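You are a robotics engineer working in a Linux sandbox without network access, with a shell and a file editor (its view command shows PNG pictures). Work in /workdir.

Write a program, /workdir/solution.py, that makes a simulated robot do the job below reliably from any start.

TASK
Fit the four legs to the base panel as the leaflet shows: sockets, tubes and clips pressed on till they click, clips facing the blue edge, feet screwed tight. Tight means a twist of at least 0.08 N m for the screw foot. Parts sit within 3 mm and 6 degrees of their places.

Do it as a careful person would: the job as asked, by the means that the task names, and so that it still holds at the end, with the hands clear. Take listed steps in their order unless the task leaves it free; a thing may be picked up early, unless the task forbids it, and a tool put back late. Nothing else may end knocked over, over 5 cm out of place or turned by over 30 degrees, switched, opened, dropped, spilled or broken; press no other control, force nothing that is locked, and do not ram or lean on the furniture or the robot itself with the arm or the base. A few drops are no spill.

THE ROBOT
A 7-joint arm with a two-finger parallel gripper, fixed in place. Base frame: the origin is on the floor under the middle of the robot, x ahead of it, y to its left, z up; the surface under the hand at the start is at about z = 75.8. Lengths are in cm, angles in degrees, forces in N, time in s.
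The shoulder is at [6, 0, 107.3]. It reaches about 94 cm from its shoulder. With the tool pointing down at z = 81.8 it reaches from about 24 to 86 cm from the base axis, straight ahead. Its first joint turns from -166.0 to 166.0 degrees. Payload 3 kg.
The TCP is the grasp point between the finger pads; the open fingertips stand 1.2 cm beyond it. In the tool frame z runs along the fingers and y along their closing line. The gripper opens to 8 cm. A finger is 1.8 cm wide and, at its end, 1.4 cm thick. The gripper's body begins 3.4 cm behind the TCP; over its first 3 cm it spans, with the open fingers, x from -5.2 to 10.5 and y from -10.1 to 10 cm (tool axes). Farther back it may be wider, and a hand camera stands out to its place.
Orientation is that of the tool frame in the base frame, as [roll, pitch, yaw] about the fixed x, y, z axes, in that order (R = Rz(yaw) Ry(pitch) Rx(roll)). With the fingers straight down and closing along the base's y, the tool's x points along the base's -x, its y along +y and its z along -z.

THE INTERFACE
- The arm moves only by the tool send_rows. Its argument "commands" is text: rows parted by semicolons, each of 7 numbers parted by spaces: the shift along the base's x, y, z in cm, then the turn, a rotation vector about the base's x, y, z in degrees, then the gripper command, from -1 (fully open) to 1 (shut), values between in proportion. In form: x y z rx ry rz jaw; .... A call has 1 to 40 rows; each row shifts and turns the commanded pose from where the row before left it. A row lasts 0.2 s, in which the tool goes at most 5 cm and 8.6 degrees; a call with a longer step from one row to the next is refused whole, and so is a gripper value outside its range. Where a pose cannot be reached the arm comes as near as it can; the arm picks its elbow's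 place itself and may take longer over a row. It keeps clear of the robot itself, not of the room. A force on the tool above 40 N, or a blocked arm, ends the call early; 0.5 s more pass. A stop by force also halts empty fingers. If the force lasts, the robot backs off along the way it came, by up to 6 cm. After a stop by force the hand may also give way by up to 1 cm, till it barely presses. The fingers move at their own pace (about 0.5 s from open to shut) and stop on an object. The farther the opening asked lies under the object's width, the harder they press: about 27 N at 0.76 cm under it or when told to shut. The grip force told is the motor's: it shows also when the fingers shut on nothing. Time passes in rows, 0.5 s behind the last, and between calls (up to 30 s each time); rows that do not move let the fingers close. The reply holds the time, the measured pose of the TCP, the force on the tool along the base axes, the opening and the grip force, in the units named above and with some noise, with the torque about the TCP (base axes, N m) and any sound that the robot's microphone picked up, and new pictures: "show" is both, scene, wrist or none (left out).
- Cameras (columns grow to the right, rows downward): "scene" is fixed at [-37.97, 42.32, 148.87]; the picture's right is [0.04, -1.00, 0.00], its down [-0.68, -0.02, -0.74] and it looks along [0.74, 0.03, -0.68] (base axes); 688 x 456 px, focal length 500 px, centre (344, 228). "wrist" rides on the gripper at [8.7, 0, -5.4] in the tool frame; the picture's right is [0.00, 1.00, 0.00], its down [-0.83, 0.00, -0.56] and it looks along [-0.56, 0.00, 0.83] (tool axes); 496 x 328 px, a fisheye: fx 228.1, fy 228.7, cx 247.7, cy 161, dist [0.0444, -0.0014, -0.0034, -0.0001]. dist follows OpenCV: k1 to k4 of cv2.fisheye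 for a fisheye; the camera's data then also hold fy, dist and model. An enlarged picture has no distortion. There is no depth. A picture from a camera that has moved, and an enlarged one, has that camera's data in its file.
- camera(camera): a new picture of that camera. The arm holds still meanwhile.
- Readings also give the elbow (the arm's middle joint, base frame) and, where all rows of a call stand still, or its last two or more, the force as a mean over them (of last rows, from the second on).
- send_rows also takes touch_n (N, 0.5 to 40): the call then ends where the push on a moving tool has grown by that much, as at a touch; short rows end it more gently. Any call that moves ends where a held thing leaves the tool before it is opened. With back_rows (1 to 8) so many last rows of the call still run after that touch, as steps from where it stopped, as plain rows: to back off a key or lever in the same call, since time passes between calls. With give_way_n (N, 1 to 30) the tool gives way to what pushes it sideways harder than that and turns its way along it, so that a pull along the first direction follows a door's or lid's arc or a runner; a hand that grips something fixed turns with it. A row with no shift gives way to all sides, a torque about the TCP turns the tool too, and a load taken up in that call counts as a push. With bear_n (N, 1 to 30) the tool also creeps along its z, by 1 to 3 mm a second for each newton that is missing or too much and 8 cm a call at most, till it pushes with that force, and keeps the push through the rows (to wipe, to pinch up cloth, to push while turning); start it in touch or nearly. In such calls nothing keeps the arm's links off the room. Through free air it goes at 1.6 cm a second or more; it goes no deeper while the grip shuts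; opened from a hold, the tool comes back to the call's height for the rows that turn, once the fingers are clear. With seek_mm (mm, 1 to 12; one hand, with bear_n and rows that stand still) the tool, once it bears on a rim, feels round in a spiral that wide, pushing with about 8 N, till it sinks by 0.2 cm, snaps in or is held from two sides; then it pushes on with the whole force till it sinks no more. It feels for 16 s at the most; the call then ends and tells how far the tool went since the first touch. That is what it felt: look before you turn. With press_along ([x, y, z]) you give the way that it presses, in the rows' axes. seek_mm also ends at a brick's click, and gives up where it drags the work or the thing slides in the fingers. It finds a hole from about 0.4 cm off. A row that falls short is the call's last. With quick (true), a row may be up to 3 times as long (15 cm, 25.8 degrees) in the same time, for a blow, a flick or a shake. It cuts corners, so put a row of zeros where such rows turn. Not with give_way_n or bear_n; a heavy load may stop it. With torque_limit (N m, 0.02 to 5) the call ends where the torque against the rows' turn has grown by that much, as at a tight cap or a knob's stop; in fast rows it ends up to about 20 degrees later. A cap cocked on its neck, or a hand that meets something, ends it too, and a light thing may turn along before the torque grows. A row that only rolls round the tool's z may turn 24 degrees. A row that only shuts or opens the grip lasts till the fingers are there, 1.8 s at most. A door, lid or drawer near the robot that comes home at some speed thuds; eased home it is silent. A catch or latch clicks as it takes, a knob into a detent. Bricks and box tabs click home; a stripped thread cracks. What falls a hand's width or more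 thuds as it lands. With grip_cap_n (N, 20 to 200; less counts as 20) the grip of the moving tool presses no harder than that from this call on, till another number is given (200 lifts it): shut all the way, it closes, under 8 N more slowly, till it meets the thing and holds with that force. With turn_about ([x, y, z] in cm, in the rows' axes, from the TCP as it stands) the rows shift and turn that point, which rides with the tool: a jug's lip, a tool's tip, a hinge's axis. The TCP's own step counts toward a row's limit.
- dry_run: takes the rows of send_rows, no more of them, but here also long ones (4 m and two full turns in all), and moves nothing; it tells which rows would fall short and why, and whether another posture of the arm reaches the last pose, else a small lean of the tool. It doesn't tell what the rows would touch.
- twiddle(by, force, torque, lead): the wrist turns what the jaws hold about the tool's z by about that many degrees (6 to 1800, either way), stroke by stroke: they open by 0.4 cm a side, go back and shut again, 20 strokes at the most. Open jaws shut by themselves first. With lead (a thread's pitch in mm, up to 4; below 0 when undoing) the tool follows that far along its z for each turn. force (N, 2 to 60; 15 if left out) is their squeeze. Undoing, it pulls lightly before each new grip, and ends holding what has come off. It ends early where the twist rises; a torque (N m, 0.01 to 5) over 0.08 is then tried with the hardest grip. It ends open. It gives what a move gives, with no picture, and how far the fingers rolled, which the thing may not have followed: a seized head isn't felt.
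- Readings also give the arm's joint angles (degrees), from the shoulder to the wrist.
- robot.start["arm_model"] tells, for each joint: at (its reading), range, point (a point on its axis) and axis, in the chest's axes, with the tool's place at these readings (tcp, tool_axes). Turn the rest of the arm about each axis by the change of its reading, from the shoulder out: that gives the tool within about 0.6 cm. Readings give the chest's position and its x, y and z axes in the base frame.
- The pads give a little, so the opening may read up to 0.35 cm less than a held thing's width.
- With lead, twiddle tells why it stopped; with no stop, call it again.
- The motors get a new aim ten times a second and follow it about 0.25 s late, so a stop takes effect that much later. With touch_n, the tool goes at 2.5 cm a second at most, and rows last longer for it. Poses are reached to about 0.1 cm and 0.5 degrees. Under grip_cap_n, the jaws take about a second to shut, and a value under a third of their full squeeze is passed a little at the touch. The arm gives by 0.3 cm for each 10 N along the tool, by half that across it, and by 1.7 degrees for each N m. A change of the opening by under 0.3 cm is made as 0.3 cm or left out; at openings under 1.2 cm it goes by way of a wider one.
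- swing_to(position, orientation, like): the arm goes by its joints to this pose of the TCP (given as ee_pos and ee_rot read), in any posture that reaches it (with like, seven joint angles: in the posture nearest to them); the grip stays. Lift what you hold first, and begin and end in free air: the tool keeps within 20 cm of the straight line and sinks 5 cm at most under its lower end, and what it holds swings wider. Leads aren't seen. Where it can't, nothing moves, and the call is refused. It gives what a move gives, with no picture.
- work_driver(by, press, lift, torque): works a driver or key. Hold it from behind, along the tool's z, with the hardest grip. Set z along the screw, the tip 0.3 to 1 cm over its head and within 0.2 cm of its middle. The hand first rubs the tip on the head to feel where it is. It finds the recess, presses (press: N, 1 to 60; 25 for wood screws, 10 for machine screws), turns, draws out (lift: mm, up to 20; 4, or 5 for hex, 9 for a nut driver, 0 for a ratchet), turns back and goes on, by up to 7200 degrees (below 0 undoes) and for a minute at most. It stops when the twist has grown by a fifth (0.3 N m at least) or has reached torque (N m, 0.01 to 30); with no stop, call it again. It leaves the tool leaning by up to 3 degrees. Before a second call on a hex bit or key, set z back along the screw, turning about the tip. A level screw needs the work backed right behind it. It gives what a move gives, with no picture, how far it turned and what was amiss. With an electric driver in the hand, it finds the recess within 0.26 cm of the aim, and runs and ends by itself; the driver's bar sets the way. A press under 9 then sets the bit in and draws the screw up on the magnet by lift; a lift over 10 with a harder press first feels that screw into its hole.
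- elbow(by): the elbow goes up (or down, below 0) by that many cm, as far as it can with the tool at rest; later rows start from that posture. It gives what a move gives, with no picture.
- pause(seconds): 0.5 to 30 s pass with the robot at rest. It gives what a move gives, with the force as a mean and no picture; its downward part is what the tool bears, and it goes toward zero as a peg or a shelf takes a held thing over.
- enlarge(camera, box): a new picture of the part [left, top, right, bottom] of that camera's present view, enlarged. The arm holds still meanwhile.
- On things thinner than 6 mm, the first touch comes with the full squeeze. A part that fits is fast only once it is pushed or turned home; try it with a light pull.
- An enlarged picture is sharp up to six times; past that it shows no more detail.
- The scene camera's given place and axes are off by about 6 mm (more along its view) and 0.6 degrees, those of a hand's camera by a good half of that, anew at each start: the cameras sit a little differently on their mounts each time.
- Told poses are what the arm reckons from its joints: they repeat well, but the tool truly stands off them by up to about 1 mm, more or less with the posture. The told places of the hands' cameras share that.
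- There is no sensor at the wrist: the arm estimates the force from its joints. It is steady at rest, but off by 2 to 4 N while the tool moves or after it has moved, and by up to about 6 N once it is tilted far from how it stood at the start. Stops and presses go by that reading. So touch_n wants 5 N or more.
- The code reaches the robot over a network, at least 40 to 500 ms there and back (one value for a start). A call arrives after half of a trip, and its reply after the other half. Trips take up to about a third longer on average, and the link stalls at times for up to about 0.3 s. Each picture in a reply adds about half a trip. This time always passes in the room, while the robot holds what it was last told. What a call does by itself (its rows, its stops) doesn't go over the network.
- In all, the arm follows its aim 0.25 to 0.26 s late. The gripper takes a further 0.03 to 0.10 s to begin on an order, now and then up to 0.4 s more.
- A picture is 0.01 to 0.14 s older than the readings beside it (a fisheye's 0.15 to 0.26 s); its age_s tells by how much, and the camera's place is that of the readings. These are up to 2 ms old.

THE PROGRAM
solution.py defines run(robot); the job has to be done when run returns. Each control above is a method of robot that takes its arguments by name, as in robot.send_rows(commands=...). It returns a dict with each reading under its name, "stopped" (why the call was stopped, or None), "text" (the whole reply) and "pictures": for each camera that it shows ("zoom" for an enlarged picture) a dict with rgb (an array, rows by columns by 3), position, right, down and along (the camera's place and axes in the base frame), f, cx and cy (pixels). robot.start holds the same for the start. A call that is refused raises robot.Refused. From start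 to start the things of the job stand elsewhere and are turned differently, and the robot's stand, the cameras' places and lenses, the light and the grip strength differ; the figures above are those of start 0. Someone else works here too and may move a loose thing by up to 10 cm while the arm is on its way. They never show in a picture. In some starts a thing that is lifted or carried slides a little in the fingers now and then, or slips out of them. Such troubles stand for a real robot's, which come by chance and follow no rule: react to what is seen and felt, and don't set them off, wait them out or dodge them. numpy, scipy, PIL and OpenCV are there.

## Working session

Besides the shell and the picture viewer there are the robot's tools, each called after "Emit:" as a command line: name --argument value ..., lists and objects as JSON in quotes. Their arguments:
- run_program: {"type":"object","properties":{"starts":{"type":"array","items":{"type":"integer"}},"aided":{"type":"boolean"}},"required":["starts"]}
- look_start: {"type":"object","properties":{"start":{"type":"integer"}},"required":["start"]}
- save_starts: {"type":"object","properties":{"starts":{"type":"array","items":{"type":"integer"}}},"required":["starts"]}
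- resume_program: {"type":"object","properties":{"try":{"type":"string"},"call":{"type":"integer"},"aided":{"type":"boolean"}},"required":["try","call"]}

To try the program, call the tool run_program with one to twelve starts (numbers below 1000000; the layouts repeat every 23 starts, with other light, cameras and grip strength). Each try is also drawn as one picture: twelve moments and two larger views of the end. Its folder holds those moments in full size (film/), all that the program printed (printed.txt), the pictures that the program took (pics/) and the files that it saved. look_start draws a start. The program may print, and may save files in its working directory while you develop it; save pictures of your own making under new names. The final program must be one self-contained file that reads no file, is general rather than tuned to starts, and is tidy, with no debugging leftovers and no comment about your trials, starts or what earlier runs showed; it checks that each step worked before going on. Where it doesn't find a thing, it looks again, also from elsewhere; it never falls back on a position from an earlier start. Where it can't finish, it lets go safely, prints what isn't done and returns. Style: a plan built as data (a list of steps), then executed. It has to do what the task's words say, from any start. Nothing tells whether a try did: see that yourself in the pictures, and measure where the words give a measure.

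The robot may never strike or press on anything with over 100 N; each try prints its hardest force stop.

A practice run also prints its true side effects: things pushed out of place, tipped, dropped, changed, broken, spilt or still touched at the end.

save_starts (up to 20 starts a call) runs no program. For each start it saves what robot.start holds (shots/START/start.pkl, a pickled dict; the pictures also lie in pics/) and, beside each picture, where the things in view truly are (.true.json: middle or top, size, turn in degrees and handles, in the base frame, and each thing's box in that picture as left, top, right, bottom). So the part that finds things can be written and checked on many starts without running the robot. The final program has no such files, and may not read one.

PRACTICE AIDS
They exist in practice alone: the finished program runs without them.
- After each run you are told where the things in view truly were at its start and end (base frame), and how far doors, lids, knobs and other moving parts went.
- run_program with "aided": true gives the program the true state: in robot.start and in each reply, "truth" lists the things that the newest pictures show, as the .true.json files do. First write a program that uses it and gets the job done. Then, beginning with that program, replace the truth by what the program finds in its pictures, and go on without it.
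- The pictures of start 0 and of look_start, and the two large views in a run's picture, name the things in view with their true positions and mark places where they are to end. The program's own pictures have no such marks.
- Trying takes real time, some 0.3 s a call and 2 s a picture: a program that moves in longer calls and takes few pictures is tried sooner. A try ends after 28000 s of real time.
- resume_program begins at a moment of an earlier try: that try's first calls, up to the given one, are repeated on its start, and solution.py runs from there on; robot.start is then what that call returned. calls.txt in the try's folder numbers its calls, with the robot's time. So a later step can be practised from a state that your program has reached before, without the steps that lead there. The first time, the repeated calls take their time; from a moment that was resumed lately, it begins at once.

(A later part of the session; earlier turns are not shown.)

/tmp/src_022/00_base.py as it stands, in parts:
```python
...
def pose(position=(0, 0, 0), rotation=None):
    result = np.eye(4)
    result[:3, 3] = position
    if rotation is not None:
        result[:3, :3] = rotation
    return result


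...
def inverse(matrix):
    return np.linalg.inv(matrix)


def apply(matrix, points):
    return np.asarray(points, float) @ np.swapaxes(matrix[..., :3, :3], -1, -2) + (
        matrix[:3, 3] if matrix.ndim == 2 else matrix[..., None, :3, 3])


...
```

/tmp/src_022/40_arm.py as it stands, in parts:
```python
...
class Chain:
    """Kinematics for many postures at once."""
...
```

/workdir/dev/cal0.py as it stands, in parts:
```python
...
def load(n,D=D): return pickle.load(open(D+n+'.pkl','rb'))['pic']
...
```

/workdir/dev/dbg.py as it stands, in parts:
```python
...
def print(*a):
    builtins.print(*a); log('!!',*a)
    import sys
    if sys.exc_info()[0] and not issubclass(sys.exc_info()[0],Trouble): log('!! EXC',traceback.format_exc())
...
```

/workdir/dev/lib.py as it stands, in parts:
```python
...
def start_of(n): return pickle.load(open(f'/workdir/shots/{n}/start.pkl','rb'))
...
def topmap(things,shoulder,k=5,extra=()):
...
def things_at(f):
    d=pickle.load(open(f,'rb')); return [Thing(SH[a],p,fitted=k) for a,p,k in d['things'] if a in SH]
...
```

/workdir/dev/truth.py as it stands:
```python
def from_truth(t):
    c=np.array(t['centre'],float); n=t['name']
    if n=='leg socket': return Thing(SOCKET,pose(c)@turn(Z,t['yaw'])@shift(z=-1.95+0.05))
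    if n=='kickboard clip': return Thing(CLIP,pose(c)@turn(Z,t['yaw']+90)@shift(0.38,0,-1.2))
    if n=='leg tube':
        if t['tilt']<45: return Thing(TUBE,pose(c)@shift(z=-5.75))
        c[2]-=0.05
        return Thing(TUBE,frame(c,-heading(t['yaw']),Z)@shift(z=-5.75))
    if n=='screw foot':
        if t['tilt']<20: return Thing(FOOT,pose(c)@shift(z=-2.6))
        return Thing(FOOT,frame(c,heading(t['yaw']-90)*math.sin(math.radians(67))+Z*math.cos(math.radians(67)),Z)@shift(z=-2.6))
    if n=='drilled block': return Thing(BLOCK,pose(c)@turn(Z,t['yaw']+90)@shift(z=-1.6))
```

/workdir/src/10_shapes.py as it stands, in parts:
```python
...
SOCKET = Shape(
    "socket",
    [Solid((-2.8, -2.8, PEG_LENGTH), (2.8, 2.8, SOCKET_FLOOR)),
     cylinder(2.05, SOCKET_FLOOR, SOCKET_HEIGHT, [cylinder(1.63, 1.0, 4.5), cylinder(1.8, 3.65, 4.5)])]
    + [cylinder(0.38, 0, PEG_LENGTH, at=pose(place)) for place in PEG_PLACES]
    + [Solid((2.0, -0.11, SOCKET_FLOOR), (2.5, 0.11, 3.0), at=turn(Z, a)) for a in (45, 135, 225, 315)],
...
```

```bash
cd /workdir; grep -n "!!\|NUDGE\|DROP\|^take\|stock" runs/026_start51/log.txt | cut -c1-200 | head -90; cat dev/lib.py; cat dev/t_odd.py
```

```text
45:stock [0, 0, 0, 0, 0] l0.90 b0.90 b0.88 t0.90 t0.89 f0.85 t0.84 t0.80 c0.79 c0.79 f0.78 f0.76 s0.76 s0.76 f0.75 s0.70 s0.63 T 161.55
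47:take socket [37.89 67.93 75.99] (0, 0, 0) cost 0.20 open 6.10 path 2
61:DROP socket [39.79 62.18 84.11] uv 12 21
65:!! press on the rear left socket: practice drop
74:stock [0, 0, 0, 0, 0] l0.90 b0.90 b0.88 t0.90 t0.89 f0.85 t0.84 t0.80 c0.79 c0.79 f0.78 f0.76 s0.76 s0.76 f0.75 s0.63 s0.74 T 200.31
76:take socket [24.84 60.02 75.98] (0, 0, 0) cost 0.20 open 6.10 path 2
112:take socket [64.06 51.41 76.  ] (0, 0, 0) cost 0.20 open 6.10 path 2
123:!! press on the rear right socket: the part slipped out of the fingers
132:stock [0, 0, 0, 0, 0] l0.90 b0.90 b0.88 t0.90 t0.89 f0.85 t0.84 t0.80 c0.79 c0.79 f0.78 f0.76 f0.75 s0.63 s0.74 s0.68 T 251.23
134:take socket [65.25 50.64 75.98] (0, 15, 0) cost 0.61 open 6.10 path 2
148:!! press on the rear right socket: the part slipped out of the fingers
157:stock [0, 0, 0, 0, 0] l0.90 b0.90 b0.88 t0.90 t0.89 f0.85 t0.84 t0.80 c0.79 c0.79 f0.78 f0.76 f0.75 s0.63 s0.74 s0.57 T 275.95
159:take socket [84.08 30.32 75.95] (0, -15, 0) cost 1.71 open 6.10 path 2
172:DROP socket [69.35 31.29 83.9 ] uv 11 -22
176:!! press on the rear right socket: practice drop
185:stock [0, 0, 0, 0, 0] l0.90 b0.90 b0.88 t0.90 t0.89 f0.85 t0.84 t0.80 c0.79 c0.79 f0.78 f0.76 f0.75 s0.74 s0.57 s0.77 T 299.84
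187:take socket [75.18 26.34 76.54] ('collar', 90) cost 2.86 open 6.10 path 2
211:take socket [48.71 41.75 77.8 ] (0, 0, 0) cost 0.20 open 6.10 path 2
248:NUDGE socket [65.47 43.08 76.54] False
264:stock [0, 0, 0, 0, 0] l0.90 b0.90 b0.88 t0.90 t0.89 f0.85 t0.84 t0.80 c0.79 c0.79 f0.78 f0.76 f0.75 s0.74 s0.57 T 541.38
265:NUDGE socket [48.81 79.11 76.53] True
266:NUDGE socket [65.47 43.08 76.54] False
281:stock [0, 0, 0, 0, 0] l0.90 b0.90 b0.88 t0.90 t0.89 f0.85 t0.84 t0.80 c0.79 c0.79 f0.78 f0.76 f0.75 s0.74 s0.57 T 661.07
282:NUDGE socket [50.99 80.18 76.54] True
283:NUDGE socket [65.47 43.08 76.54] False
284:NUDGE socket [50.99 80.18 76.54] False
285:!! press on the front left socket: no socket can be gripped
294:stock [0, 0, 0, 0, 0] l0.90 b0.90 b0.88 t0.90 t0.89 f0.85 t0.84 t0.80 c0.79 c0.79 f0.78 f0.76 f0.75 s0.74 s0.57 T 798.22
296:NUDGE socket [65.47 43.08 76.54] False
297:NUDGE socket [50.96 80.21 76.52] False
298:!! press on the front left socket: no socket can be gripped
307:stock [0, 0, 0, 0, 0] l0.90 b0.90 b0.88 t0.90 t0.89 f0.85 t0.84 t0.80 c0.79 c0.79 f0.78 f0.76 f0.75 s0.74 s0.57 T 935.85
309:NUDGE socket [65.47 43.08 76.54] False
310:NUDGE socket [50.99 80.19 76.53] False
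311:!! press on the front left socket: no socket can be gripped
320:stock [0, 0, 0, 0, 0] l0.90 b0.90 b0.88 t0.90 t0.89 f0.85 t0.84 t0.80 c0.79 c0.79 f0.78 f0.76 f0.75 s0.74 s0.57 T 1067.04
322:NUDGE socket [65.47 43.08 76.54] False
323:NUDGE socket [50.98 80.19 76.52] False
324:!! press on the front left socket: no socket can be gripped
333:stock [0, 0, 0, 0, 0] l0.90 b0.90 b0.88 t0.90 t0.89 f0.85 t0.84 t0.80 c0.79 c0.79 f0.78 f0.76 f0.75 s0.74 s0.57 T 1184.08
335:NUDGE socket [65.47 43.08 76.54] False
336:NUDGE socket [50.98 80.18 76.53] False
337:!! press on the front left socket: no socket can be gripped
346:stock [0, 0, 0, 0, 0] l0.90 b0.90 b0.88 t0.90 t0.89 f0.85 t0.84 t0.80 c0.79 c0.79 f0.78 f0.76 f0.75 s0.74 s0.57 T 1309.00
348:NUDGE socket [65.47 43.08 76.54] False
349:NUDGE socket [50.96 80.19 76.53] False
350:!! press on the front left socket: no socket can be gripped
359:stock [0, 0, 0, 0, 0] l0.90 b0.90 b0.88 t0.90 t0.89 f0.85 t0.84 t0.80 c0.79 c0.79 f0.78 f0.76 f0.75 s0.74 s0.57 T 1421.71
361:NUDGE socket [65.47 43.08 76.54] False
362:NUDGE socket [50.97 80.18 76.52] False
363:!! press on the front left socket: no socket can be gripped
372:stock [0, 0, 0, 0, 0] l0.90 b0.90 b0.88 t0.90 t0.89 f0.85 t0.84 t0.80 c0.79 c0.79 f0.78 f0.76 f0.75 s0.74 s0.57 T 1539.61
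374:NUDGE socket [65.47 43.08 76.54] False
375:NUDGE socket [50.97 80.18 76.53] False
376:!! press on the front left socket: no socket can be gripped
385:stock [0, 0, 0, 0, 0] l0.90 b0.90 b0.88 t0.90 t0.89 f0.85 t0.84 t0.80 c0.79 c0.79 f0.78 f0.76 f0.75 s0.74 s0.57 T 1656.07
387:NUDGE socket [65.47 43.08 76.54] False
388:NUDGE socket [50.99 80.19 76.52] False
389:!! press on the front left socket: no socket can be gripped
398:stock [0, 0, 0, 0, 0] l0.90 b0.90 b0.88 t0.90 t0.89 f0.85 t0.84 t0.80 c0.79 c0.79 f0.78 f0.76 f0.75 s0.74 s0.57 T 1775.07
400:NUDGE socket [65.47 43.08 76.54] False
401:NUDGE socket [50.96 80.19 76.52] False
402:!! press on the front left socket: no socket can be gripped
411:stock [0, 0, 0, 0, 0] l0.90 b0.90 b0.88 t0.90 t0.89 f0.85 t0.84 t0.80 c0.79 c0.79 f0.78 f0.76 f0.75 s0.74 s0.57 T 1890.79
413:NUDGE socket [65.47 43.08 76.54] False
414:NUDGE socket [50.94 80.18 76.55] False
415:!! press on the front left socket: no socket can be gripped
424:stock [0, 0, 0, 0, 0] l0.90 b0.90 b0.88 t0.90 t0.89 f0.85 t0.84 t0.80 c0.79 c0.79 f0.78 f0.76 f0.75 s0.74 s0.57 T 2003.50
426:NUDGE socket [65.47 43.08 76.54] False
427:NUDGE socket [50.98 80.17 76.52] False
428:!! press on the front left socket: no socket can be gripped
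435:!! Not done: press on the front left socket; press on the front right socket; press on the rear left tube; press on the rear right tube; press on the front left tube; press on the front right tube
import glob, pickle, json, sys, time, os
exec(''.join(open(f).read()+'\n\n' for f in sorted(glob.glob('/workdir/src/*.py'))))
np.set_printoptions(precision=2, suppress=True, linewidth=200)
exec(open('/workdir/dev/truth.py').read())
def start_of(n): return pickle.load(open(f'/workdir/shots/{n}/start.pkl','rb'))
def truth_of(n):
    out=[]
    for c in ('scene','wrist'):
        d=json.load(open(f'/workdir/shots/{n}/pics/000_{c}.true.json'))
        for t in (d if isinstance(d,list) else d.get('things',d)):
            if not any(o['name']==t['name'] and np.linalg.norm(np.subtract(o['centre'],t['centre']))<0.5 for o in out): out.append(t)
    return out
def load_view(f,mount=None):
    d=pickle.load(open(f,'rb')); t=d['told']
    v=View(dict(rgb=d['rgb'],position=t[:3,3],right=t[:3,0],down=t[:3,1],along=t[:3,2],f=d['f'],cx=d['c'][0]+0.3,cy=d['c'][1]+0.3),d['mount'] if mount is None else mount,d['tool'],d['opening'])
    v.point=d['point']; v.name=f; return v
def survey_of(n,run='011'):
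    d=f'/workdir/runs/{run}_start{n}'; cal=pickle.load(open(d+'/cal.pkl','rb'))
    return cal,[load_view(f,cal['mount']) for f in sorted(glob.glob(d+'/v*.pkl'))]
def draw(view,things,others=(),k=1,gamma=0.7,mask=True,crop=None):
    im=(255*(view.rgb/255.)**gamma).astype(np.uint8); im=cv2.resize(im,None,fx=k,fy=k,interpolation=cv2.INTER_CUBIC)
    if mask:
        cs,_=cv2.findContours(np.isinf(view.hand_depth).astype(np.uint8),cv2.RETR_LIST,cv2.CHAIN_APPROX_NONE); cv2.drawContours(im,[(c*k).astype(int) for c in cs],-1,(0,120,255),1)
    for t in things:
        tr=Trace(t,view,[o for o in others if o is not t],0.15)
        if len(tr.points):
            for p,s,c in zip((view.project(tr.points)+.5)*k-.5,tr.support(),tr.contour):
                cv2.circle(im,tuple(int(x) for x in np.round(p*8)),10,((0,255,0) if c else (0,255,255)) if s>0.4 else ((255,0,0) if c else (255,0,255)),-1,cv2.LINE_AA,3)
    if crop is not None:
        c=view.project(crop[0])*k; h=int(crop[1]*view.focal/view.depth(crop[0])*k); im=cv2.getRectSubPix(im,(2*h,2*h),(float(c[0]),float(c[1])))
    return im
def sheet(ims,cols,size,out='/tmp/m.png',labels=None):
    o=[]
    for i,a in enumerate(ims):
        s=size/max(a.shape[:2]); a=cv2.resize(a,None,fx=s,fy=s,interpolation=cv2.INTER_AREA if s<1 else cv2.INTER_LINEAR)
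        b=np.zeros((size,size,3),np.uint8); a=a[:size,:size]; b[:a.shape[0],:a.shape[1]]=a
        if labels: cv2.putText(b,str(labels[i]),(4,14),0,0.45,(255,255,0),1,cv2.LINE_AA)
        o.append(b)
    while len(o)%cols: o.append(o[0]*0)
    cv2.imwrite(out,np.vstack([np.hstack(o[i:i+cols]) for i in range(0,len(o),cols)])[...,::-1])
SH={s.name:s for s in (SOCKET,TUBE,CLIP,FOOT,BLOCK,PANEL,WALLS,LEAFLET)}
def layout_of(n): return [Thing(SH[a],p,fitted=a in('panel','walls')) for a,p in pickle.load(open(f'/workdir/dev/layout{n}.pkl','rb'))]
def topmap(things,shoulder,k=5,extra=()):
    P=things[0].pose; im=np.full((95*k,134*k,3),200,np.uint8)
    px=lambda p:(lambda q:np.stack([(67-q[...,1])*k,(60-q[...,0])*k],-1))(apply(inverse(P),p))
    col=dict(socket=(90,90,90),tube=(0,0,0),clip=(255,255,255),foot=(0,0,120),block=(200,140,60),panel=(220,160,80),leaflet=(150,200,150))
    cv2.rectangle(im,(2*k,6*k),(132*k,81*k),(0,0,0),1)
    for t in things:
        if t.shape is WALLS: continue
        for p in px(apply(t.pose,t.shape.skin)): cv2.circle(im,tuple(int(x) for x in p),1,col[t.shape.name],-1)
    for r in (80,85,90): cv2.circle(im,tuple(int(x) for x in px(shoulder)),r*k,(255,0,0),1)
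    for pts,c in extra:
        for p in px(pts): cv2.circle(im,tuple(int(x) for x in p),1,c,-1)
    return im
SH['holes']=HOLES
def things_at(f):
    d=pickle.load(open(f,'rb')); return [Thing(SH[a],p,fitted=k) for a,p,k in d['things'] if a in SH]
def P6(p,r): return pose(p,Rotation.from_euler('xyz',r,degrees=True).as_matrix())
def held_at(f):
    d=pickle.load(open(f,'rb')); return Thing(SH[d['load'][0]],d['tool']@d['load'][1])
def dd(a,b):
    m=inverse(a)@b; return np.append(m[:3,3],np.degrees(Rotation.from_matrix(m[:3,:3]).as_rotvec()))
# one odd-resting part at a time on the kinematic stand-in; usage: t_odd.py shape rest case..
import sys
ARGS=sys.argv[1:]; sys.argv=['x','plain']
exec(open('/workdir/dev/t_job.py').read())
shape=SH[ARGS[0]]; way=int(ARGS[1])
for case in map(int,ARGS[2:]):
    n=case%100; rng=np.random.default_rng(case); RT=[]; t0=time.time()
    rob=Fake(n); job=rob.job=Job(rob); job.shoving=False; job.now=''; job.notes=[]; job.takes=0; job.arm.note(rob.reply())
    things=layout_of(n); b=Bench(things[0].pose); b.things+=things[2:]; job.arm.table=Thing(OVER_TABLE,things[0].pose)
    job.bench=b; job.sweep(WIDE_SURVEY[-1:],36,b.things); rob.worst=(9,"")
    order=[(s,l) for s,ls in ((SOCKET,range(4)),(TUBE,range(4)),(CLIP,(2,3)),(FOOT,range(4))) for l in ls]
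    last=max(i for i,(s,l) in enumerate(order) if s is shape)
    for s,l in order[:last]:
        p=job.loose(s)[rng.integers(len(job.loose(s)))]; p.pose=b.seat_of(s,l).pose; p.fitted=True; job.legs[l][s]=p
    part=job.loose(shape)[0]; home=part.middle; seat=b.seat_of(*order[last]).middle
    others=[t for t in b.things if t is not part and t.shape is not WALLS]
    while True:
        c=home+(seat-home)*rng.uniform(0,1)+np.append(rng.normal(size=2)*6,0); lv=b.levels(shape,c,-0.5)
        if not lv: continue
        t=replace(part,pose=moved(turn(Z,rng.uniform(0,360))@rests(shape)[way][0][0],np.append(c[:2],lv[-1] if len(lv)<3 else lv[1])))
        pts=apply(t.pose,shape.skin); u,v,_=apply(inverse(things[0].pose),t.middle)
        if -18<u<40 and abs(v)<60 and np.hypot(*(t.middle-job.arm.chain.shoulder)[:2])<88 and gap_to(others,pts)>-0.05: break
    if os.environ.get('HEM'):
        while True:
            o=rng.choice([x for x in others if x.shape in (BLOCK,SOCKET,PANEL) and (x.fitted or x.shape is BLOCK)])
            a=bearing(o.pose[:3,0])+90*rng.integers(4); lv=PANEL_Z if o.shape is SOCKET else TABLE_Z
            c=o.middle+heading(a)*(9 if o.shape is SOCKET else 32)+heading(a+90)*rng.uniform(-1,1)*(2 if o.shape is SOCKET else 11)
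            t=replace(part,pose=moved(turn(Z,a+90 if shape is TUBE else rng.uniform(0,360))@rests(shape)[way][0][0],np.append(c[:2],lv)))
            pts=apply(t.pose,shape.skin); hi=pts[:,2]>lv+0.4
            for k in range(400):
                if gap_to([o],pts[hi])<0.06: break
                pts-=0.1*heading(a); t.pose=moved(t.pose,-0.1*heading(a))
            u,v,_=apply(inverse(things[0].pose),t.middle)
            if k<399 and any(abs(l-lv)<.1 for l in b.levels(shape,t.middle,-0.5)) and -18<u<40 and abs(v)<60 and np.hypot(*(t.middle-job.arm.chain.shoulder)[:2])<85 and gap_to(others,pts)>-0.08: break
        builtins.print(o.shape.name,end=' ')
    part.pose=t.pose; part.ends_known=False; part.right=rng.random()<0.5; p0=t.pose
    print=lambda *a:(job.notes.append(' '.join(map(str,a)).split(': ')[-1]),V and builtins.print(*a))
    ok=carry_out(job,Step('x',Job.fit_part,order[last],2))
    if not ok: pickle.dump([(t.shape.name,t.pose,t.fitted) for t in b.things],open('/tmp/odd_%s_%d_%d.pkl'%(shape.name,way,case),'wb'))
    builtins.print(shape.name,way,case,'ok' if ok else 'FAIL','%ds'%(time.time()-t0),'takes',job.takes,'at %.0f %.0f z%.0f r%.0f'%(u,v,t.base,np.hypot(*(t.middle-job.arm.chain.shoulder)[:2])),'room %.1f'%gap_to(others,pts[pts[:,2]>t.base+1.5],enough=9),rob.worst if rob.worst[0]<0.05 else '',job.notes or '',flush=True)
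```

```bash
cd /workdir; cat src/40_arm.py; cat dev/t_job.py
```

```text
# ---------------------------------------------------------------- the arm as a model

# Balls round the forearm and the wrist: link, place (back, aside and out from the wrist's middle), radius.
ARM_BALLS = np.array([(4, 0, 0, 0, 6.5), (4, 0, 8, 0, 5.5), (4, 8, 7.5, 0, 5.0), (4, 16, 4, 0, 6.0),
                      (4, 24, 0, 0, 7.0), (4, 32, 0, 0, 7.0), (5, 0, 0, 4.4, 5.8)])


class Chain:
    """Kinematics for many postures at once."""

    def __init__(self, start):
        model = start["arm_model"]
        chest = pose(start["chest position"], np.array(start["chest axes"], float).T)
        self.at = np.array(model["at"], float)
        self.low, self.high = np.array(model["range"], float).T
        self.points = apply(chest, model["point"])
        self.axes = unit(np.array(model["axis"], float) @ chest[:3, :3].T)
        self.tool = chest @ pose(model["tcp"], Rotation.from_matrix(np.array(model["tool_axes"]).T).as_matrix())
        self.shoulder = self.points[1]
        self.crosses = np.array([np.cross(np.eye(3), axis) for axis in self.axes])
        wrist, forearm, across = self.points[5], self.axes[4], self.axes[5]
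        outward = unit(np.cross(np.cross(self.axes[6], self.points[6] - wrist), self.axes[6]))
        self.centres = np.array([wrist - back * forearm + side * across + out * outward
                                 for _, back, side, out, _ in ARM_BALLS])

    def links(self, joints):
        """How each link has moved from the model's posture."""
        angles = np.radians(np.atleast_2d(joints) - self.at)[..., None, None]
        own = np.tile(np.eye(4), angles.shape[:2] + (1, 1))
        own[..., :3, :3] += np.sin(angles) * self.crosses + (1 - np.cos(angles)) * (self.crosses @ self.crosses)
        own[..., :3, 3] = self.points - (own[..., :3, :3] @ self.points[..., None])[..., 0]
        for index in range(1, 7):
            own[:, index] = own[:, index - 1] @ own[:, index]
        return own

    def tool_at(self, joints):
        return self.links(joints)[:, 6] @ self.tool

    def balls_at(self, joints):
        return apply(self.links(joints)[:, ARM_BALLS[:, 0].astype(int)], self.centres[:, None])[:, :, 0]

    def error_and_jacobian(self, joints, targets):
        """Both with turns weighted as shifts of a point 20 cm out."""
        links = self.links(joints)
        tool = links[:, 6] @ self.tool
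        axes = (links[..., :3, :3] @ self.axes[..., None])[..., 0]
        points = (links[..., :3, :3] @ self.points[..., None])[..., 0] + links[..., :3, 3]
        jacobian = np.concatenate([np.cross(axes, tool[:, None, :3, 3] - points), 20 * axes], -1)
        rotation = Rotation.from_matrix(targets[:, :3, :3] @ tool[:, :3, :3].transpose(0, 2, 1))
        error = np.hstack([targets[:, :3, 3] - tool[:, :3, 3], 20 * rotation.as_rotvec()])
        return error, jacobian.transpose(0, 2, 1)

    def strain(self, joints):
        """How awkward a posture is (a twisted arm, joints near their ends), and its slope."""
        twist_weights = np.array([0, 0, 1 / 50, 0, 1 / 110, 0, 0]) ** 2
        over = np.maximum(joints - self.high + 25, 0) - np.maximum(self.low + 25 - joints, 0)
        return ((twist_weights * joints ** 2 + (over / 16) ** 2).sum(-1),
                2 * twist_weights * joints + 2 * over / 16 ** 2)

    def solve(self, targets, seeds, rounds=40, relax=True):
        """Joint angles for tool poses, and whether they are met. `relax` also eases the posture."""
        joints = np.array(np.broadcast_to(seeds, (len(targets), 7)), float)
        low, high = self.low + 5, self.high - 5
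        low[3] = 30.0
        for count in range(rounds):
            error, jacobian = self.error_and_jacobian(joints, targets)
            error *= np.minimum(1, 14 / (np.linalg.norm(error, axis=1, keepdims=True) + 1e-9))
            ease = np.zeros_like(joints)
            if relax and count < rounds - 8:
                ease = -np.clip(4.0 * self.strain(joints)[1], -0.08, 0.08)
            wanted = error - (jacobian @ ease[..., None])[..., 0]
            normal = jacobian @ jacobian.transpose(0, 2, 1) + (4.0 if count < rounds - 12 else 0.3) * np.eye(6)
            step = ease + (jacobian.transpose(0, 2, 1) @ np.linalg.solve(normal, wanted[..., None]))[..., 0]
            joints += np.clip(np.degrees(step), -20, 20)
            joints[:, :6] = np.clip(joints[:, :6], low[:6], high[:6])
            if relax:
                middle = (low[6] + high[6]) / 2
                joints[:, 6] = (joints[:, 6] - middle + 180) % 360 - 180 + middle
        error, _ = self.error_and_jacobian(joints, targets)
        return joints, (np.linalg.norm(error, axis=1) < 0.05) & (joints[:, 6] > low[6]) & (joints[:, 6] < high[6])

    def reach(self, targets):
        """The easiest posture for each tool pose, and its strain (infinite if out of reach)."""
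        targets = np.reshape(targets, (-1, 4, 4))
        wrists = targets[:, :3, 3] - 20.7 * targets[:, :3, 2] - self.shoulder
        best, strain = np.zeros((len(targets), 7)), np.full(len(targets), np.inf)
        close = np.linalg.norm(wrists, axis=1) < 81
        for roll in (0, 70, -70):
            todo = np.nonzero(close & (strain > 1.5))[0]
            if len(todo):
                seeds = np.tile([0.0, 25, 0, 95, roll, 55, 0], (len(todo), 1))
                seeds[:, 0] = np.degrees(np.arctan2(wrists[todo, 1], wrists[todo, 0]))
                rest = self.tool_at(seeds)[:, :3, :3].transpose(0, 2, 1) @ targets[todo, :3, :3]
                seeds[:, 6] = np.degrees(np.arctan2(rest[:, 1, 0] - rest[:, 0, 1], rest[:, 0, 0] + rest[:, 1, 1]))
                joints, met = self.solve(targets[todo], seeds)
                value = np.where(met, self.strain(joints)[0] + (np.maximum(55 - joints[:, 3], 0) / 15) ** 2, np.inf)
                better = value < strain[todo]
                best[todo[better]], strain[todo[better]] = joints[better], value[better]
        return best, strain

    def follow(self, joints, targets):
        """The postures along a series of near tool poses, or None if one is not reached."""
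        postures = []
        for target in targets:
            solution, met = self.solve(target[None], joints, rounds=8, relax=False)
            if not met[0] or np.abs(solution[0] - joints).max() > 45:
                return None
            joints = solution[0]
            postures.append(joints)
        return np.array(postures)


def gap_to(things, points, radii=0.0, enough=3.0):
    """The least gap between points (or balls) and things, counted up to `enough`."""
    radii = np.broadcast_to(radii, points.shape[:-1]).ravel()
    points = points.reshape(-1, 3)
    least = enough
    for thing in things:
        reach = np.linalg.norm(thing.shape.bounds.half) + enough
        near = ((points - thing.middle) ** 2).sum(1) < (reach + radii) ** 2
        if near.any():
            least = min(least, (thing.distance(points[near]) - radii[near]).min())
    return least


class Body:
    """The hand at one opening, with its load, for tests of clearance."""

    skins = {}

    def __init__(self, chain, opening, load=None):
        key = round(opening, 1)
        if key not in self.skins:
            self.skins[key] = np.vstack([solid.skin(0.6) for solid in fingers(key, FINGER)]
                                        + [solid.skin(1.3) for solid in HAND_BODY[:3]]
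                                        + [solid.skin(1.8) for solid in HAND_BODY[3:]])
        self.chain, self.load, self.points = chain, load, self.skins[key]
        if load is not None:
            self.points = np.vstack([self.points, apply(load.pose, load.shape.skin)])

    def hand_gap(self, things, tools, enough=3.0):
        points = apply(np.reshape(tools, (-1, 4, 4)), self.points)
        from_column = np.hypot(*(points - self.chain.shoulder).T[:2]).min() - 13.0
        return min(points[..., 2].min() - TABLE_Z, from_column, gap_to(things, points, enough=enough))

    def arm_gap(self, things, joints, enough=3.0):
        balls, radii = self.chain.balls_at(joints), ARM_BALLS[:, 4]
        return min((balls[..., 2] - radii).min() - TABLE_Z, gap_to(things, balls, radii, enough))

    def gap(self, things, joints, enough=3.0):
        return min(self.arm_gap(things, joints, enough),
                   self.hand_gap(things, self.chain.tool_at(joints), enough))


class Router:
    """Finds ways between postures. If a table is given, the load stays over it."""

    def __init__(self, body, things, table=None):
        self.body, self.chain, self.things, self.table = body, body.chain, things, table
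        self.random = np.random.default_rng(0)

    def is_clear(self, ends, gaps, margin):
        """Whether the way between two postures keeps the margin, or gains it from ends that lack it."""
        tools = self.chain.tool_at(ends)
        length = np.linalg.norm(tools[1, :3, 3] - tools[0, :3, 3]) + 0.25 * np.abs(ends[1] - ends[0]).max()
        count = int(length / (0.5 + margin)) + 2
        for share in sorted(np.arange(1, count) / count, key=lambda value: abs(value - 0.5)):
            joints = ends[0] + share * (ends[1] - ends[0])
            gained = gaps * 0.8 - 0.1 + 0.04 * margin ** 2 * length * np.array([share, 1 - share])
            if self.table and self.table.distance(apply(self.chain.tool_at(joints)[0], self.body.load.middle)) > 0:
                return False
            if self.body.gap(self.things, joints) < min(margin, *gained):
                return False
        return True

    def stops(self, ends, samples):
        """Postures around both ends of a way and its middle: higher up, farther in or out, and at random."""
        seeds = np.vstack([ends, ends.mean(0)])
        tools = self.chain.tool_at(seeds)
        inward = unit((self.chain.shoulder - tools[:, :3, 3]) * [1, 1, 0])
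        steps = ((5, 0), (11, 0), (5, 7), (12, 10), (20, 3), (26, 16), (5, -7), (14, -12))
        targets = [moved(tools, up * Z + back * inward) for up, back in steps]
        for size in np.geomspace(1.5, 14, samples):
            step = size * self.random.normal([0, 0, 0.7, 0, 0, 0], [0.7, 0.7, 0.5, 0.025, 0.025, 0.025])
            targets.append(moved(tools @ twist(step * [0, 0, 0, 1, 1, 1]), step[:3]))
        joints, met = self.chain.solve(np.vstack(targets), np.tile(seeds, (len(targets), 1)), 16, relax=False)
        return joints[met]

    def route(self, start, goal, margin, samples):
        """Postures that lead from the start to the goal, or None."""
        postures = np.array([start, goal])
        gaps = np.array([self.body.gap(self.things, joints) for joints in postures])
        if self.is_clear(postures, gaps, margin):
            return postures
        stops = self.stops(postures, samples)
        room = np.array([self.body.gap(self.things, joints) for joints in stops])
        postures, gaps = np.vstack([postures, stops[room > margin]]), np.append(gaps, room[room > margin])
        places = self.chain.tool_at(postures)[:, :3, 3]
        lengths = np.linalg.norm(places - places[:, None], axis=-1)
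        lengths += 0.25 * np.abs(postures - postures[:, None]).max(-1)
        lengths += 4 + lengths ** 2 * samples / 1000
        lengths[0, 1] = lengths[1, 0] = np.inf
        passed = set()
        for _ in range(80 + 4 * samples):
            before = dijkstra(lengths, indices=1, return_predecessors=True)[1]
            if before[0] < 0:
                break
            way = [0]
            while way[-1] != 1:
                way.append(before[way[-1]])
            for first, second in zip(way, way[1:]):
                if (first, second) not in passed and not self.is_clear(
                        postures[[first, second]], gaps[[first, second]], margin):
                    lengths[first, second] = lengths[second, first] = np.inf
                    break
                passed.add((first, second))
            else:
                return postures[way]
        return None
# whole job on a kinematic stand-in; usage: t_job.py mode case.. (case = layout + 100*seed); modes: plain, moved, random
exec(open('/workdir/dev/lib.py').read())
import builtins, traceback
V=os.environ.get('V')
class Fake:
    class Refused(Exception): pass
    def __init__(s,n):
        s.start=start_of(n); s.chain=Chain(s.start); s.q=np.array(s.start['joint angles'],float); s.cmd=s.chain.tool_at(s.q)[0]; s.w=8.; s.hold=0; s.job=None; s.worst=(9,''); s.calls=0; s.short=0
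    def reply(s,text=''):
        T=s.chain.tool_at(s.q)[0]; s.calls+=1
        return {'ee_pos':T[:3,3],'ee_rot':roll_pitch_yaw(T),'joint angles':s.q,'gripper_width':s.w,'force':[0,0,0],'text':text,'stopped':None}
    def watch(s,q,tag):
        if s.job.bench and not s.job.shoving:
            g=Body(s.chain,s.w).gap(s.job.bench.things,q,1.0)
            if g<s.worst[0]: s.worst=(round(float(g),2),tag+' '+s.job.now)
    def send_rows(s,commands,**k):
        for r in commands.split(';'):
            v=np.array(r.split(),float)
            if np.linalg.norm(v[:3])>5 or np.linalg.norm(v[3:6])>8.6: raise s.Refused('long row')
            s.w=max(4*(1-v[6]),s.hold if s.w>=s.hold-1e-6 else 0)
            if v[:6].any():
                s.cmd=moved(s.cmd,v[:3]); s.cmd[:3,:3]=Rotation.from_rotvec(np.radians(v[3:6])).as_matrix()@s.cmd[:3,:3]
                q,met=s.chain.solve(s.cmd[None],s.q,14,relax=False); s.q=q[0]
                if not met[0]: s.short+=1; s.cmd=s.chain.tool_at(s.q)[0]
                s.watch(s.q,'rows')
        return s.reply()
    def swing_to(s,position,orientation,like):
        for q in np.linspace(s.q,like,6)[1:]: s.watch(q,'swing')
        s.q=np.array(like); s.cmd=s.chain.tool_at(s.q)[0]; return s.reply()
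    def twiddle(s,**k):
        s.send_rows('0 0 -0.9 0 0 0 -0.7'); return s.reply('rose to the torque')
class FV:
    def __init__(s,arm): s.eye=(arm.pose@CAMERA)[:3,3]
    def shows(s,p): return False
Arm.picture=lambda s,p,r:FV(s)
def _press(s,lowest,unl,h): s.glide(moved(s.pose,(lowest+0.7-s.pose[2,3])*Z)); return True
Arm.press=_press
Job.see_again=lambda s,p,v:None
def _sl(s,v):
    arm=s.arm
    if MODE!='plain' and rng.random()<0.06: arm.load.pose=shift(rng.normal()*.3,0,abs(rng.normal())*.5)@turn(Y,rng.normal()*8)@arm.load.pose; s.notes.append('slid')
    return replace(arm.load,pose=arm.pose@arm.load.pose)
Job.see_load=_sl
Job.confirm=lambda s,p:p
Bench.take_stock=lambda s,v:None
def end_vote(t,z,v,o):
    if t.ends_known: return 1.0
    if not hasattr(t,'right'): t.right=rng.random()<(.5 if abs(t.pose[2,2])<.5 or MODE=='random' or MODE=='moved' and t.shape is TUBE else 1)
    return 0.6 if t.right else -0.6
_nudge=Job.nudge
def nudge(s,p):
    s.shoving=True; t=time.time(); a=p.middle; r=_nudge(s,p); s.shoving=False; s.notes.append('nudge %s %s %.1fcm %ds'%(p.shape.name,r,np.linalg.norm(p.middle-a),time.time()-t)); return r
Job.nudge=nudge
_take=Job.take
def take(s,p):
    s.arm.robot.hold=p.grip.width-0.04; s.shoving=len(p.path)>2; s.takes+=1
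    if V: builtins.print('  take',p.part.shape.name,p.part.middle,p.grip.kind,round(p.cost,1))
    _take(s,p); s.shoving=False
Job.take=take
_route=Router.route
def route(s,a,b,m,n):
    t=time.time(); r=_route(s,a,b,m,n); RT.append((m,r is not None,time.time()-t))
    if r is None and m==ROUTE_TIERS[-1][0]: pickle.dump((a,b,[(t.shape.name,t.pose) for t in s.things],s.body.load and (s.body.load.shape.name,s.body.load.pose),job.arm.opening),open('/tmp/noroute_%s_%d.pkl'%(MODE,case),'wb'))
    return r
Router.route=route
def scatter(things,part,radius,shoulder):
    others=[t for t in things if t is not part and t.shape is not WALLS]
    for _ in range(3000):
        ways=rests(part.shape); w=ways[rng.choice({SOCKET:[0,0,0,0,1,2],TUBE:[1,1,1,0],CLIP:[0,0,0,1,2,3],FOOT:[0,0,2,1]}[part.shape])][0][0]
        if radius<20 and part.base<74.3: new=moved(pose(part.middle)@turn(Z,rng.uniform(-30,30))@pose(-part.middle)@part.pose,heading(rng.uniform(0,360))*rng.uniform(3,radius))
        else: new=moved(turn(Z,rng.uniform(0,360))@w,np.append((part.middle+heading(rng.uniform(0,360))*rng.uniform(3,radius))[:2],TABLE_Z))
        t=replace(part,pose=new); u,v,_=apply(inverse(things[0].pose),t.middle); r=np.hypot(*(t.middle-shoulder)[:2])
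        if -17<u<40 and abs(v)<60 and 33<r<(89 if radius<20 else 85) and gap_to(others,apply(new,t.shape.skin))>1.0: part.pose=new; return
MODE=sys.argv[1]
for case in map(int,sys.argv[2:]):
    n=case%100; rng=np.random.default_rng(case); RT=[]; t0=time.time()
    rob=Fake(n); job=rob.job=Job(rob); job.shoving=False; job.now=''; job.notes=[]; job.takes=0; job.arm.note(rob.reply())
    things=layout_of(n); b=Bench(things[0].pose); b.things+=things[2:]; job.arm.table=Thing(OVER_TABLE,things[0].pose)
    job.bench=b; job.sweep(WIDE_SURVEY[-1:],36,b.things); rob.worst=(9,"")
    loose=job.loose(*SEATS)
    for i in rng.permutation(len(loose))[:dict(plain=0,moved=4,random=14)[MODE]]: scatter(b.things,loose[i],10 if MODE=='moved' else 80,job.arm.chain.shoulder)
    print=lambda *a:(job.notes.append(' '.join(map(str,a)).replace('press on the ','')),V and builtins.print(*a))
    ok=True
    try:
        for step in build_plan()[2:]:
            job.now=step.name
            if V: builtins.print(step.name,round(time.time()-t0))
            if not carry_out(job,step):
                ok=False; pickle.dump([(t.shape.name,t.pose,t.fitted) for t in b.things],open('/tmp/fail_%s_%d.pkl'%(MODE,case),'wb')); job.stand_down(); break
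    except Exception: ok=False; job.notes.append(traceback.format_exc())
    builtins.print(MODE,case,'ok' if ok else 'FAIL','%ds'%(time.time()-t0),'takes',job.takes,'calls',rob.calls,'short',rob.short,'tiers',[sum(r[0]==m and r[1] for r in RT) for m,_,_ in ROUTE_TIERS],'noroute',sum(r[0]==ROUTE_TIERS[-1][0] and not r[1] for r in RT),'rt %ds'%sum(r[2] for r in RT),'gap',rob.worst if rob.worst[0]<0.05 else '',job.notes or '',flush=True)
```

```bash
cd /workdir; sed -n 47,75p runs/026_start51/log.txt | cut -c1-200; sed -n 112,158p runs/026_start51/log.txt | cut -c1-200; ls runs/026_start51/v0*.pkl | sed -n 20,50p | xargs -n1 basename | tr '\n' ' '
```

```text
take socket [37.89 67.93 75.99] (0, 0, 0) cost 0.20 open 6.10 path 2
    44 send_ 74.80 [82.16, 17.1, 103.15] [166.7, -15.9, 95.3] F [-1.9, 1.5, 0.0] w 6.09 q    
    45 swing 78.40 [66.06, 48.33, 93.03] [176.0, 9.4, -119.9] F [1.7, 0.0, -0.7] w 6.09 q [35, 45, 3, 74, 6, 54, -26] dq 2.2  
    46 swing 81.80 [37.92, 67.96, 83.29] [-179.9, 0.1, 28.2] F [-0.3, -0.4, -0.3] w 6.09 q [63, 53, 3, 72, -2, 55, -142] dq 2.7  
    47 send_ 83.00 [37.93, 67.96, 83.29] [-179.9, 0.1, 28.0] F [-0.3, -0.5, -0.4] w 6.09 q    
    48 picture [37.9 67.9 76. ] 5.50
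see_again 48 [-0.01  0.03 -0.05] score 0.87 TRUE-est [ 0.12  0.04 -0.04] yaw 118.0 tilt 0
    49 send_ 84.30 [37.85, 67.95, 83.24] [179.8, 0.2, 28.5] F [-0.1, -0.7, 0.2] w 6.09 q    
    50 send_ 87.70 [37.82, 67.92, 77.24] [179.8, 0.1, 28.0] F [-1.6, -0.1, 0.3] w 6.09 q   {'touch_n': 9} 
    51 send_ 88.80 [37.92, 67.96, 77.24] [179.8, 0.2, 28.5] F [-0.6, 0.1, -0.3] w 6.09 q    
    52 send_ 90.30 [37.92, 67.96, 77.23] [179.8, 0.2, 28.5] F [-0.6, 0.1, -0.3] w 4.11 q    
    53 send_ 92.10 [37.92, 67.96, 80.69] [179.8, 0.2, 28.5] F [-0.7, -0.1, -1.0] w 4.11 q    
took w 4.11
    54 swing 93.50 [39.79, 62.18, 85.41] [179.8, 0.1, 37.3] F [-1.3, 0.4, 0.2] w 4.11 q [56, 43, 6, 88, -6, 50, -153] dq 4.1  
DROP socket [39.79 62.18 84.11] uv 12 21
    55 send_ 94.40 [39.79, 62.2, 85.41] [179.8, 0.2, 37.2] F [-1.4, 0.4, 0.4] w 6.60 q    
    56 send_ 95.60 [39.79, 62.2, 85.41] [179.8, 0.2, 37.2] F [-1.4, 0.4, 0.5] w 6.60 q    
    57 send_ 96.70 [39.79, 62.2, 85.41] [179.8, 0.2, 37.2] F [-1.4, 0.4, 0.5] w 0.00 q    
!! press on the rear left socket: practice drop
recover
    58 send_ 97.90 [39.79, 62.2, 85.41] [179.8, 0.2, 37.2] F [-1.4, 0.3, 0.5] w 7.99 q    
    59 swing 99.60 [32.53, 60.71, 96.86] [164.1, -21.0, 66.5] F [0.3, -0.2, -1.4] w 7.99 q [68, 19, 0, 114, -34, 30, -148] dq 4.5  
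    60 send_ 100.40 [32.54, 60.72, 96.83] [164.2, -21.0, 66.4] F [0.3, -0.2, -1.4] w 7.99 q    
    61 picture [39.8 62.2 75.8] 19
    62 swing 102.20 [40.14, 57.62, 97.59] [-168.6, -13.7, 25.0] F [-0.8, -1.1, -0.4] w 7.99 q [61, 20, -2, 113, 5, 30, -151] dq 2.3  
    63 send_ 103.00 [40.18, 57.59, 97.6] [-168.6, -13.7, 25.0] F [-0.2, -0.8, -0.0] w 7.99 q    
    64 picture [39.8 62.2 75.8] 19
stock [0, 0, 0, 0, 0] l0.90 b0.90 b0.88 t0.90 t0.89 f0.85 t0.84 t0.80 c0.79 c0.79 f0.78 f0.76 s0.76 s0.76 f0.75 s0.63 s0.74 T 200.31
== socket 0 T 200.31
take socket [64.06 51.41 76.  ] (0, 0, 0) cost 0.20 open 6.10 path 2
    94 send_ 151.60 [41.01, 55.37, 83.66] [179.8, -0.7, 44.5] F [0.8, -0.5, -2.2] w 6.09 q    
    95 swing 156.20 [64.06, 51.45, 83.35] [179.9, -0.2, -130.8] F [-1.6, -0.5, -0.3] w 6.09 q [41, 60, 0, 60, 0, 60, -8] dq 0.4  
    96 send_ 157.30 [64.05, 51.44, 83.26] [-179.7, -0.2, -130.4] F [-0.5, -0.5, 0.5] w 6.09 q    
    97 picture [64.1 51.4 76. ] 5.50
see_again 97 [ 0.08  0.07 -0.06] score 0.83 TRUE-est [ 0.06  0.02 -0.04] yaw -130.0 tilt 0
    98 send_ 158.60 [64.16, 51.44, 83.23] [179.9, 0.1, -130.4] F [-0.5, -0.4, 0.4] w 6.09 q    
    99 send_ 162.10 [64.2, 51.41, 77.27] [-179.9, -0.1, -130.4] F [-0.5, 0.6, 0.4] w 6.09 q   {'touch_n': 9} 
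    100 send_ 163.20 [64.12, 51.57, 77.25] [-179.7, -0.2, -130.4] F [0.8, -1.1, 0.0] w 6.09 q    
    101 send_ 164.70 [64.1, 51.52, 77.2] [179.9, 0.0, -129.9] F [0.1, -0.9, 0.3] w 4.11 q    
    102 send_ 166.40 [64.12, 51.52, 80.7] [179.9, 0.0, -129.9] F [0.0, -1.1, -1.9] w 0.00 q    stopped in row 6: the held thing left the tool
!! press on the rear right socket: the part slipped out of the fingers
recover
    103 send_ 167.60 [64.12, 51.52, 80.69] [179.9, 0.0, -129.9] F [0.1, -1.1, -1.9] w 7.96 q    
    104 swing 170.00 [63.35, 48.61, 97.91] [172.2, -11.3, 153.0] F [0.6, 0.5, -1.2] w 7.96 q [36, 41, 2, 72, 14, 65, 59] dq 0.7  
    105 send_ 170.80 [63.37, 48.6, 97.9] [172.2, -11.3, 153.1] F [0.9, 0.8, -0.8] w 7.96 q    
    106 picture [64.1 51.5 75.8] 19
    107 swing 172.10 [68.23, 43.24, 96.04] [164.1, -28.8, 156.4] F [0.6, 2.0, -2.6] w 7.96 q [24, 50, 5, 62, 29, 75, 46] dq 0.5  
    108 send_ 172.80 [68.24, 43.19, 96.01] [164.2, -28.7, 156.3] F [0.2, 1.8, -2.4] w 7.96 q    
    109 picture [64.1 51.5 75.8] 19
stock [0, 0, 0, 0, 0] l0.90 b0.90 b0.88 t0.90 t0.89 f0.85 t0.84 t0.80 c0.79 c0.79 f0.78 f0.76 f0.75 s0.63 s0.74 s0.68 T 251.23
== socket 1 T 251.23
take socket [65.25 50.64 75.98] (0, 15, 0) cost 0.61 open 6.10 path 2
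    110 send_ 178.00 [68.24, 43.19, 96.0] [163.8, -29.1, 156.5] F [1.0, 1.9, -2.4] w 6.05 q    
    111 swing 181.60 [67.56, 45.21, 87.98] [177.3, 14.5, -84.7] F [-0.9, -0.6, -2.3] w 6.05 q [29, 50, 7, 74, 11, 53, -69] dq 1.5  
    112 swing 185.00 [64.2, 49.54, 83.04] [179.8, -14.9, 47.0] F [0.5, -1.3, 0.1] w 6.05 q [33, 50, 9, 85, -9, 31, -182] dq 4.0  
    113 send_ 186.10 [64.22, 49.53, 83.14] [-179.9, -14.5, 46.9] F [0.2, -1.2, -0.4] w 6.05 q    
    114 picture [65.2 50.6 76. ] 5.50
see_again 114 [ 0.04  0.   -0.03] score 0.82 TRUE-est [ 0.01 -0.04 -0.05] yaw -133.0 tilt 0
    115 send_ 187.50 [64.22, 49.53, 83.02] [179.9, -14.9, 47.4] F [0.7, -1.5, -0.2] w 6.05 q    
    116 send_ 190.80 [65.36, 50.59, 77.25] [-179.6, -14.9, 47.3] F [-1.0, 0.2, -0.6] w 6.05 q   {'touch_n': 9} 
    117 send_ 192.00 [65.24, 50.64, 77.26] [180.0, -14.6, 47.4] F [-0.7, -1.1, -0.8] w 6.05 q    
    118 send_ 193.40 [65.25, 50.64, 77.25] [180.0, -14.6, 47.4] F [-0.7, -1.1, -0.8] w 4.11 q    
    119 send_ 195.20 [65.27, 50.66, 80.78] [180.0, -14.6, 47.4] F [0.4, 0.4, 0.2] w 4.11 q    
took w 4.11
    120 swing 197.80 [65.32, 45.6, 86.94] [179.9, -6.5, -8.8] F [1.2, -1.5, 0.1] w 0.00 q [36, 47, 3, 80, -9, 50, -128] dq 29.7  stopped: the held thing left the tool
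!! press on the rear right socket: the part slipped out of the fingers
recover
    121 send_ 199.00 [65.08, 45.69, 86.77] [179.8, -6.2, -8.6] F [0.0, 0.2, -0.7] w 7.96 q    
    122 swing 200.70 [57.77, 47.64, 96.65] [163.5, -22.9, 36.8] F [-2.5, -1.0, 0.6] w 7.96 q [49, 26, -4, 105, -33, 34, -143] dq 1.1  
    123 send_ 201.50 [57.76, 47.66, 96.69] [163.6, -22.8, 36.6] F [-2.3, -1.0, 0.7] w 7.96 q    
    124 picture [65.3 45.6 75.8] 19
    125 swing 203.10 [63.77, 41.9, 97.71] [-169.7, -12.6, -4.4] F [-0.7, -0.3, 0.5] w 7.96 q [33, 27, 3, 100, -2, 37, -139] dq 3.1  
    126 send_ 203.80 [63.77, 41.83, 97.69] [-169.8, -12.7, -4.2] F [-0.3, -0.7, -0.1] w 7.96 q    
    127 picture [65.3 45.6 75.8] 19
stock [0, 0, 0, 0, 0] l0.90 b0.90 b0.88 t0.90 t0.89 f0.85 t0.84 t0.80 c0.79 c0.79 f0.78 f0.76 f0.75 s0.63 s0.74 s0.57 T 275.95
== socket 1 T 275.95
v0093.pkl v0097.pkl v0106.pkl v0109.pkl v0114.pkl v0124.pkl v0127.pkl v0131.pkl v0144.pkl v0147.pkl v0151.pkl v0160.pkl v0170.pkl v0179.pkl v0196.pkl v0208.pkl v0211.pkl v0222.pkl v0225.pkl v0229.pkl v0232.pkl v0236.pkl v0239.pkl v0243.pkl v0246.pkl v0250.pkl v0253.pkl v0257.pkl v0260.pkl v0264.pkl v0267.pkl 
```

Emit:
save_starts --starts '[51,52]'

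```text
shots/51: start.pkl, pics/000_scene.true.json, pics/000_wrist.true.json
shots/52: start.pkl, pics/000_scene.true.json, pics/000_wrist.true.json
```

```bash
cd /workdir; cat > /tmp/a.py <<'E'
exec(open('/workdir/dev/lib.py').read())
th=things_at('runs/026_start51/v0196.pkl'); ch=Chain(start_of(51))
im=topmap(th,ch.shoulder,6); cv2.imwrite('/tmp/m.png',im[...,::-1])
for t in th:
    if t.shape is SOCKET: print(t.middle,t.fitted,t.pose[:3,2],np.hypot(*(t.middle-ch.shoulder)[:2]),apply(inverse(th[0].pose),t.middle))
print(ch.shoulder)
d=pickle.load(open('runs/026_start51/v0127.pkl','rb'))
print([ (x['name'],x['centre'],x['yaw'],x['tilt']) for x in d['truth'] if 'socket' in x['name']])
E
python /tmp/a.py
```

```text
[46.31 79.17 76.54] False [ 0.09  0.95 -0.29] 88.86934017227377 [28.78 28.14  0.74]
[41.05 55.32 76.71] True [0. 0. 1.] 65.52321522887972 [ 8.2 15.   0.9]
[65.47 43.08 76.54] False [ 0.47 -0.83 -0.3 ] 73.45668446316274 [ 16.79 -10.92   0.74]
[62.28 34.12 76.71] True [0. 0. 1.] 65.8372860932933 [  8.2 -15.    0.9]
[  5.99  -0.03 107.31]
[('leg socket', [46.4, 79.2, 76.6], 175.0, 108), ('leg socket', [84.2, 30.4, 75.9], -139.0, 0), ('leg socket', [41.2, 55.3, 76.7], 135.0, 2), ('leg socket', [65.5, 43.1, 76.6], -150.0, 108)]
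```

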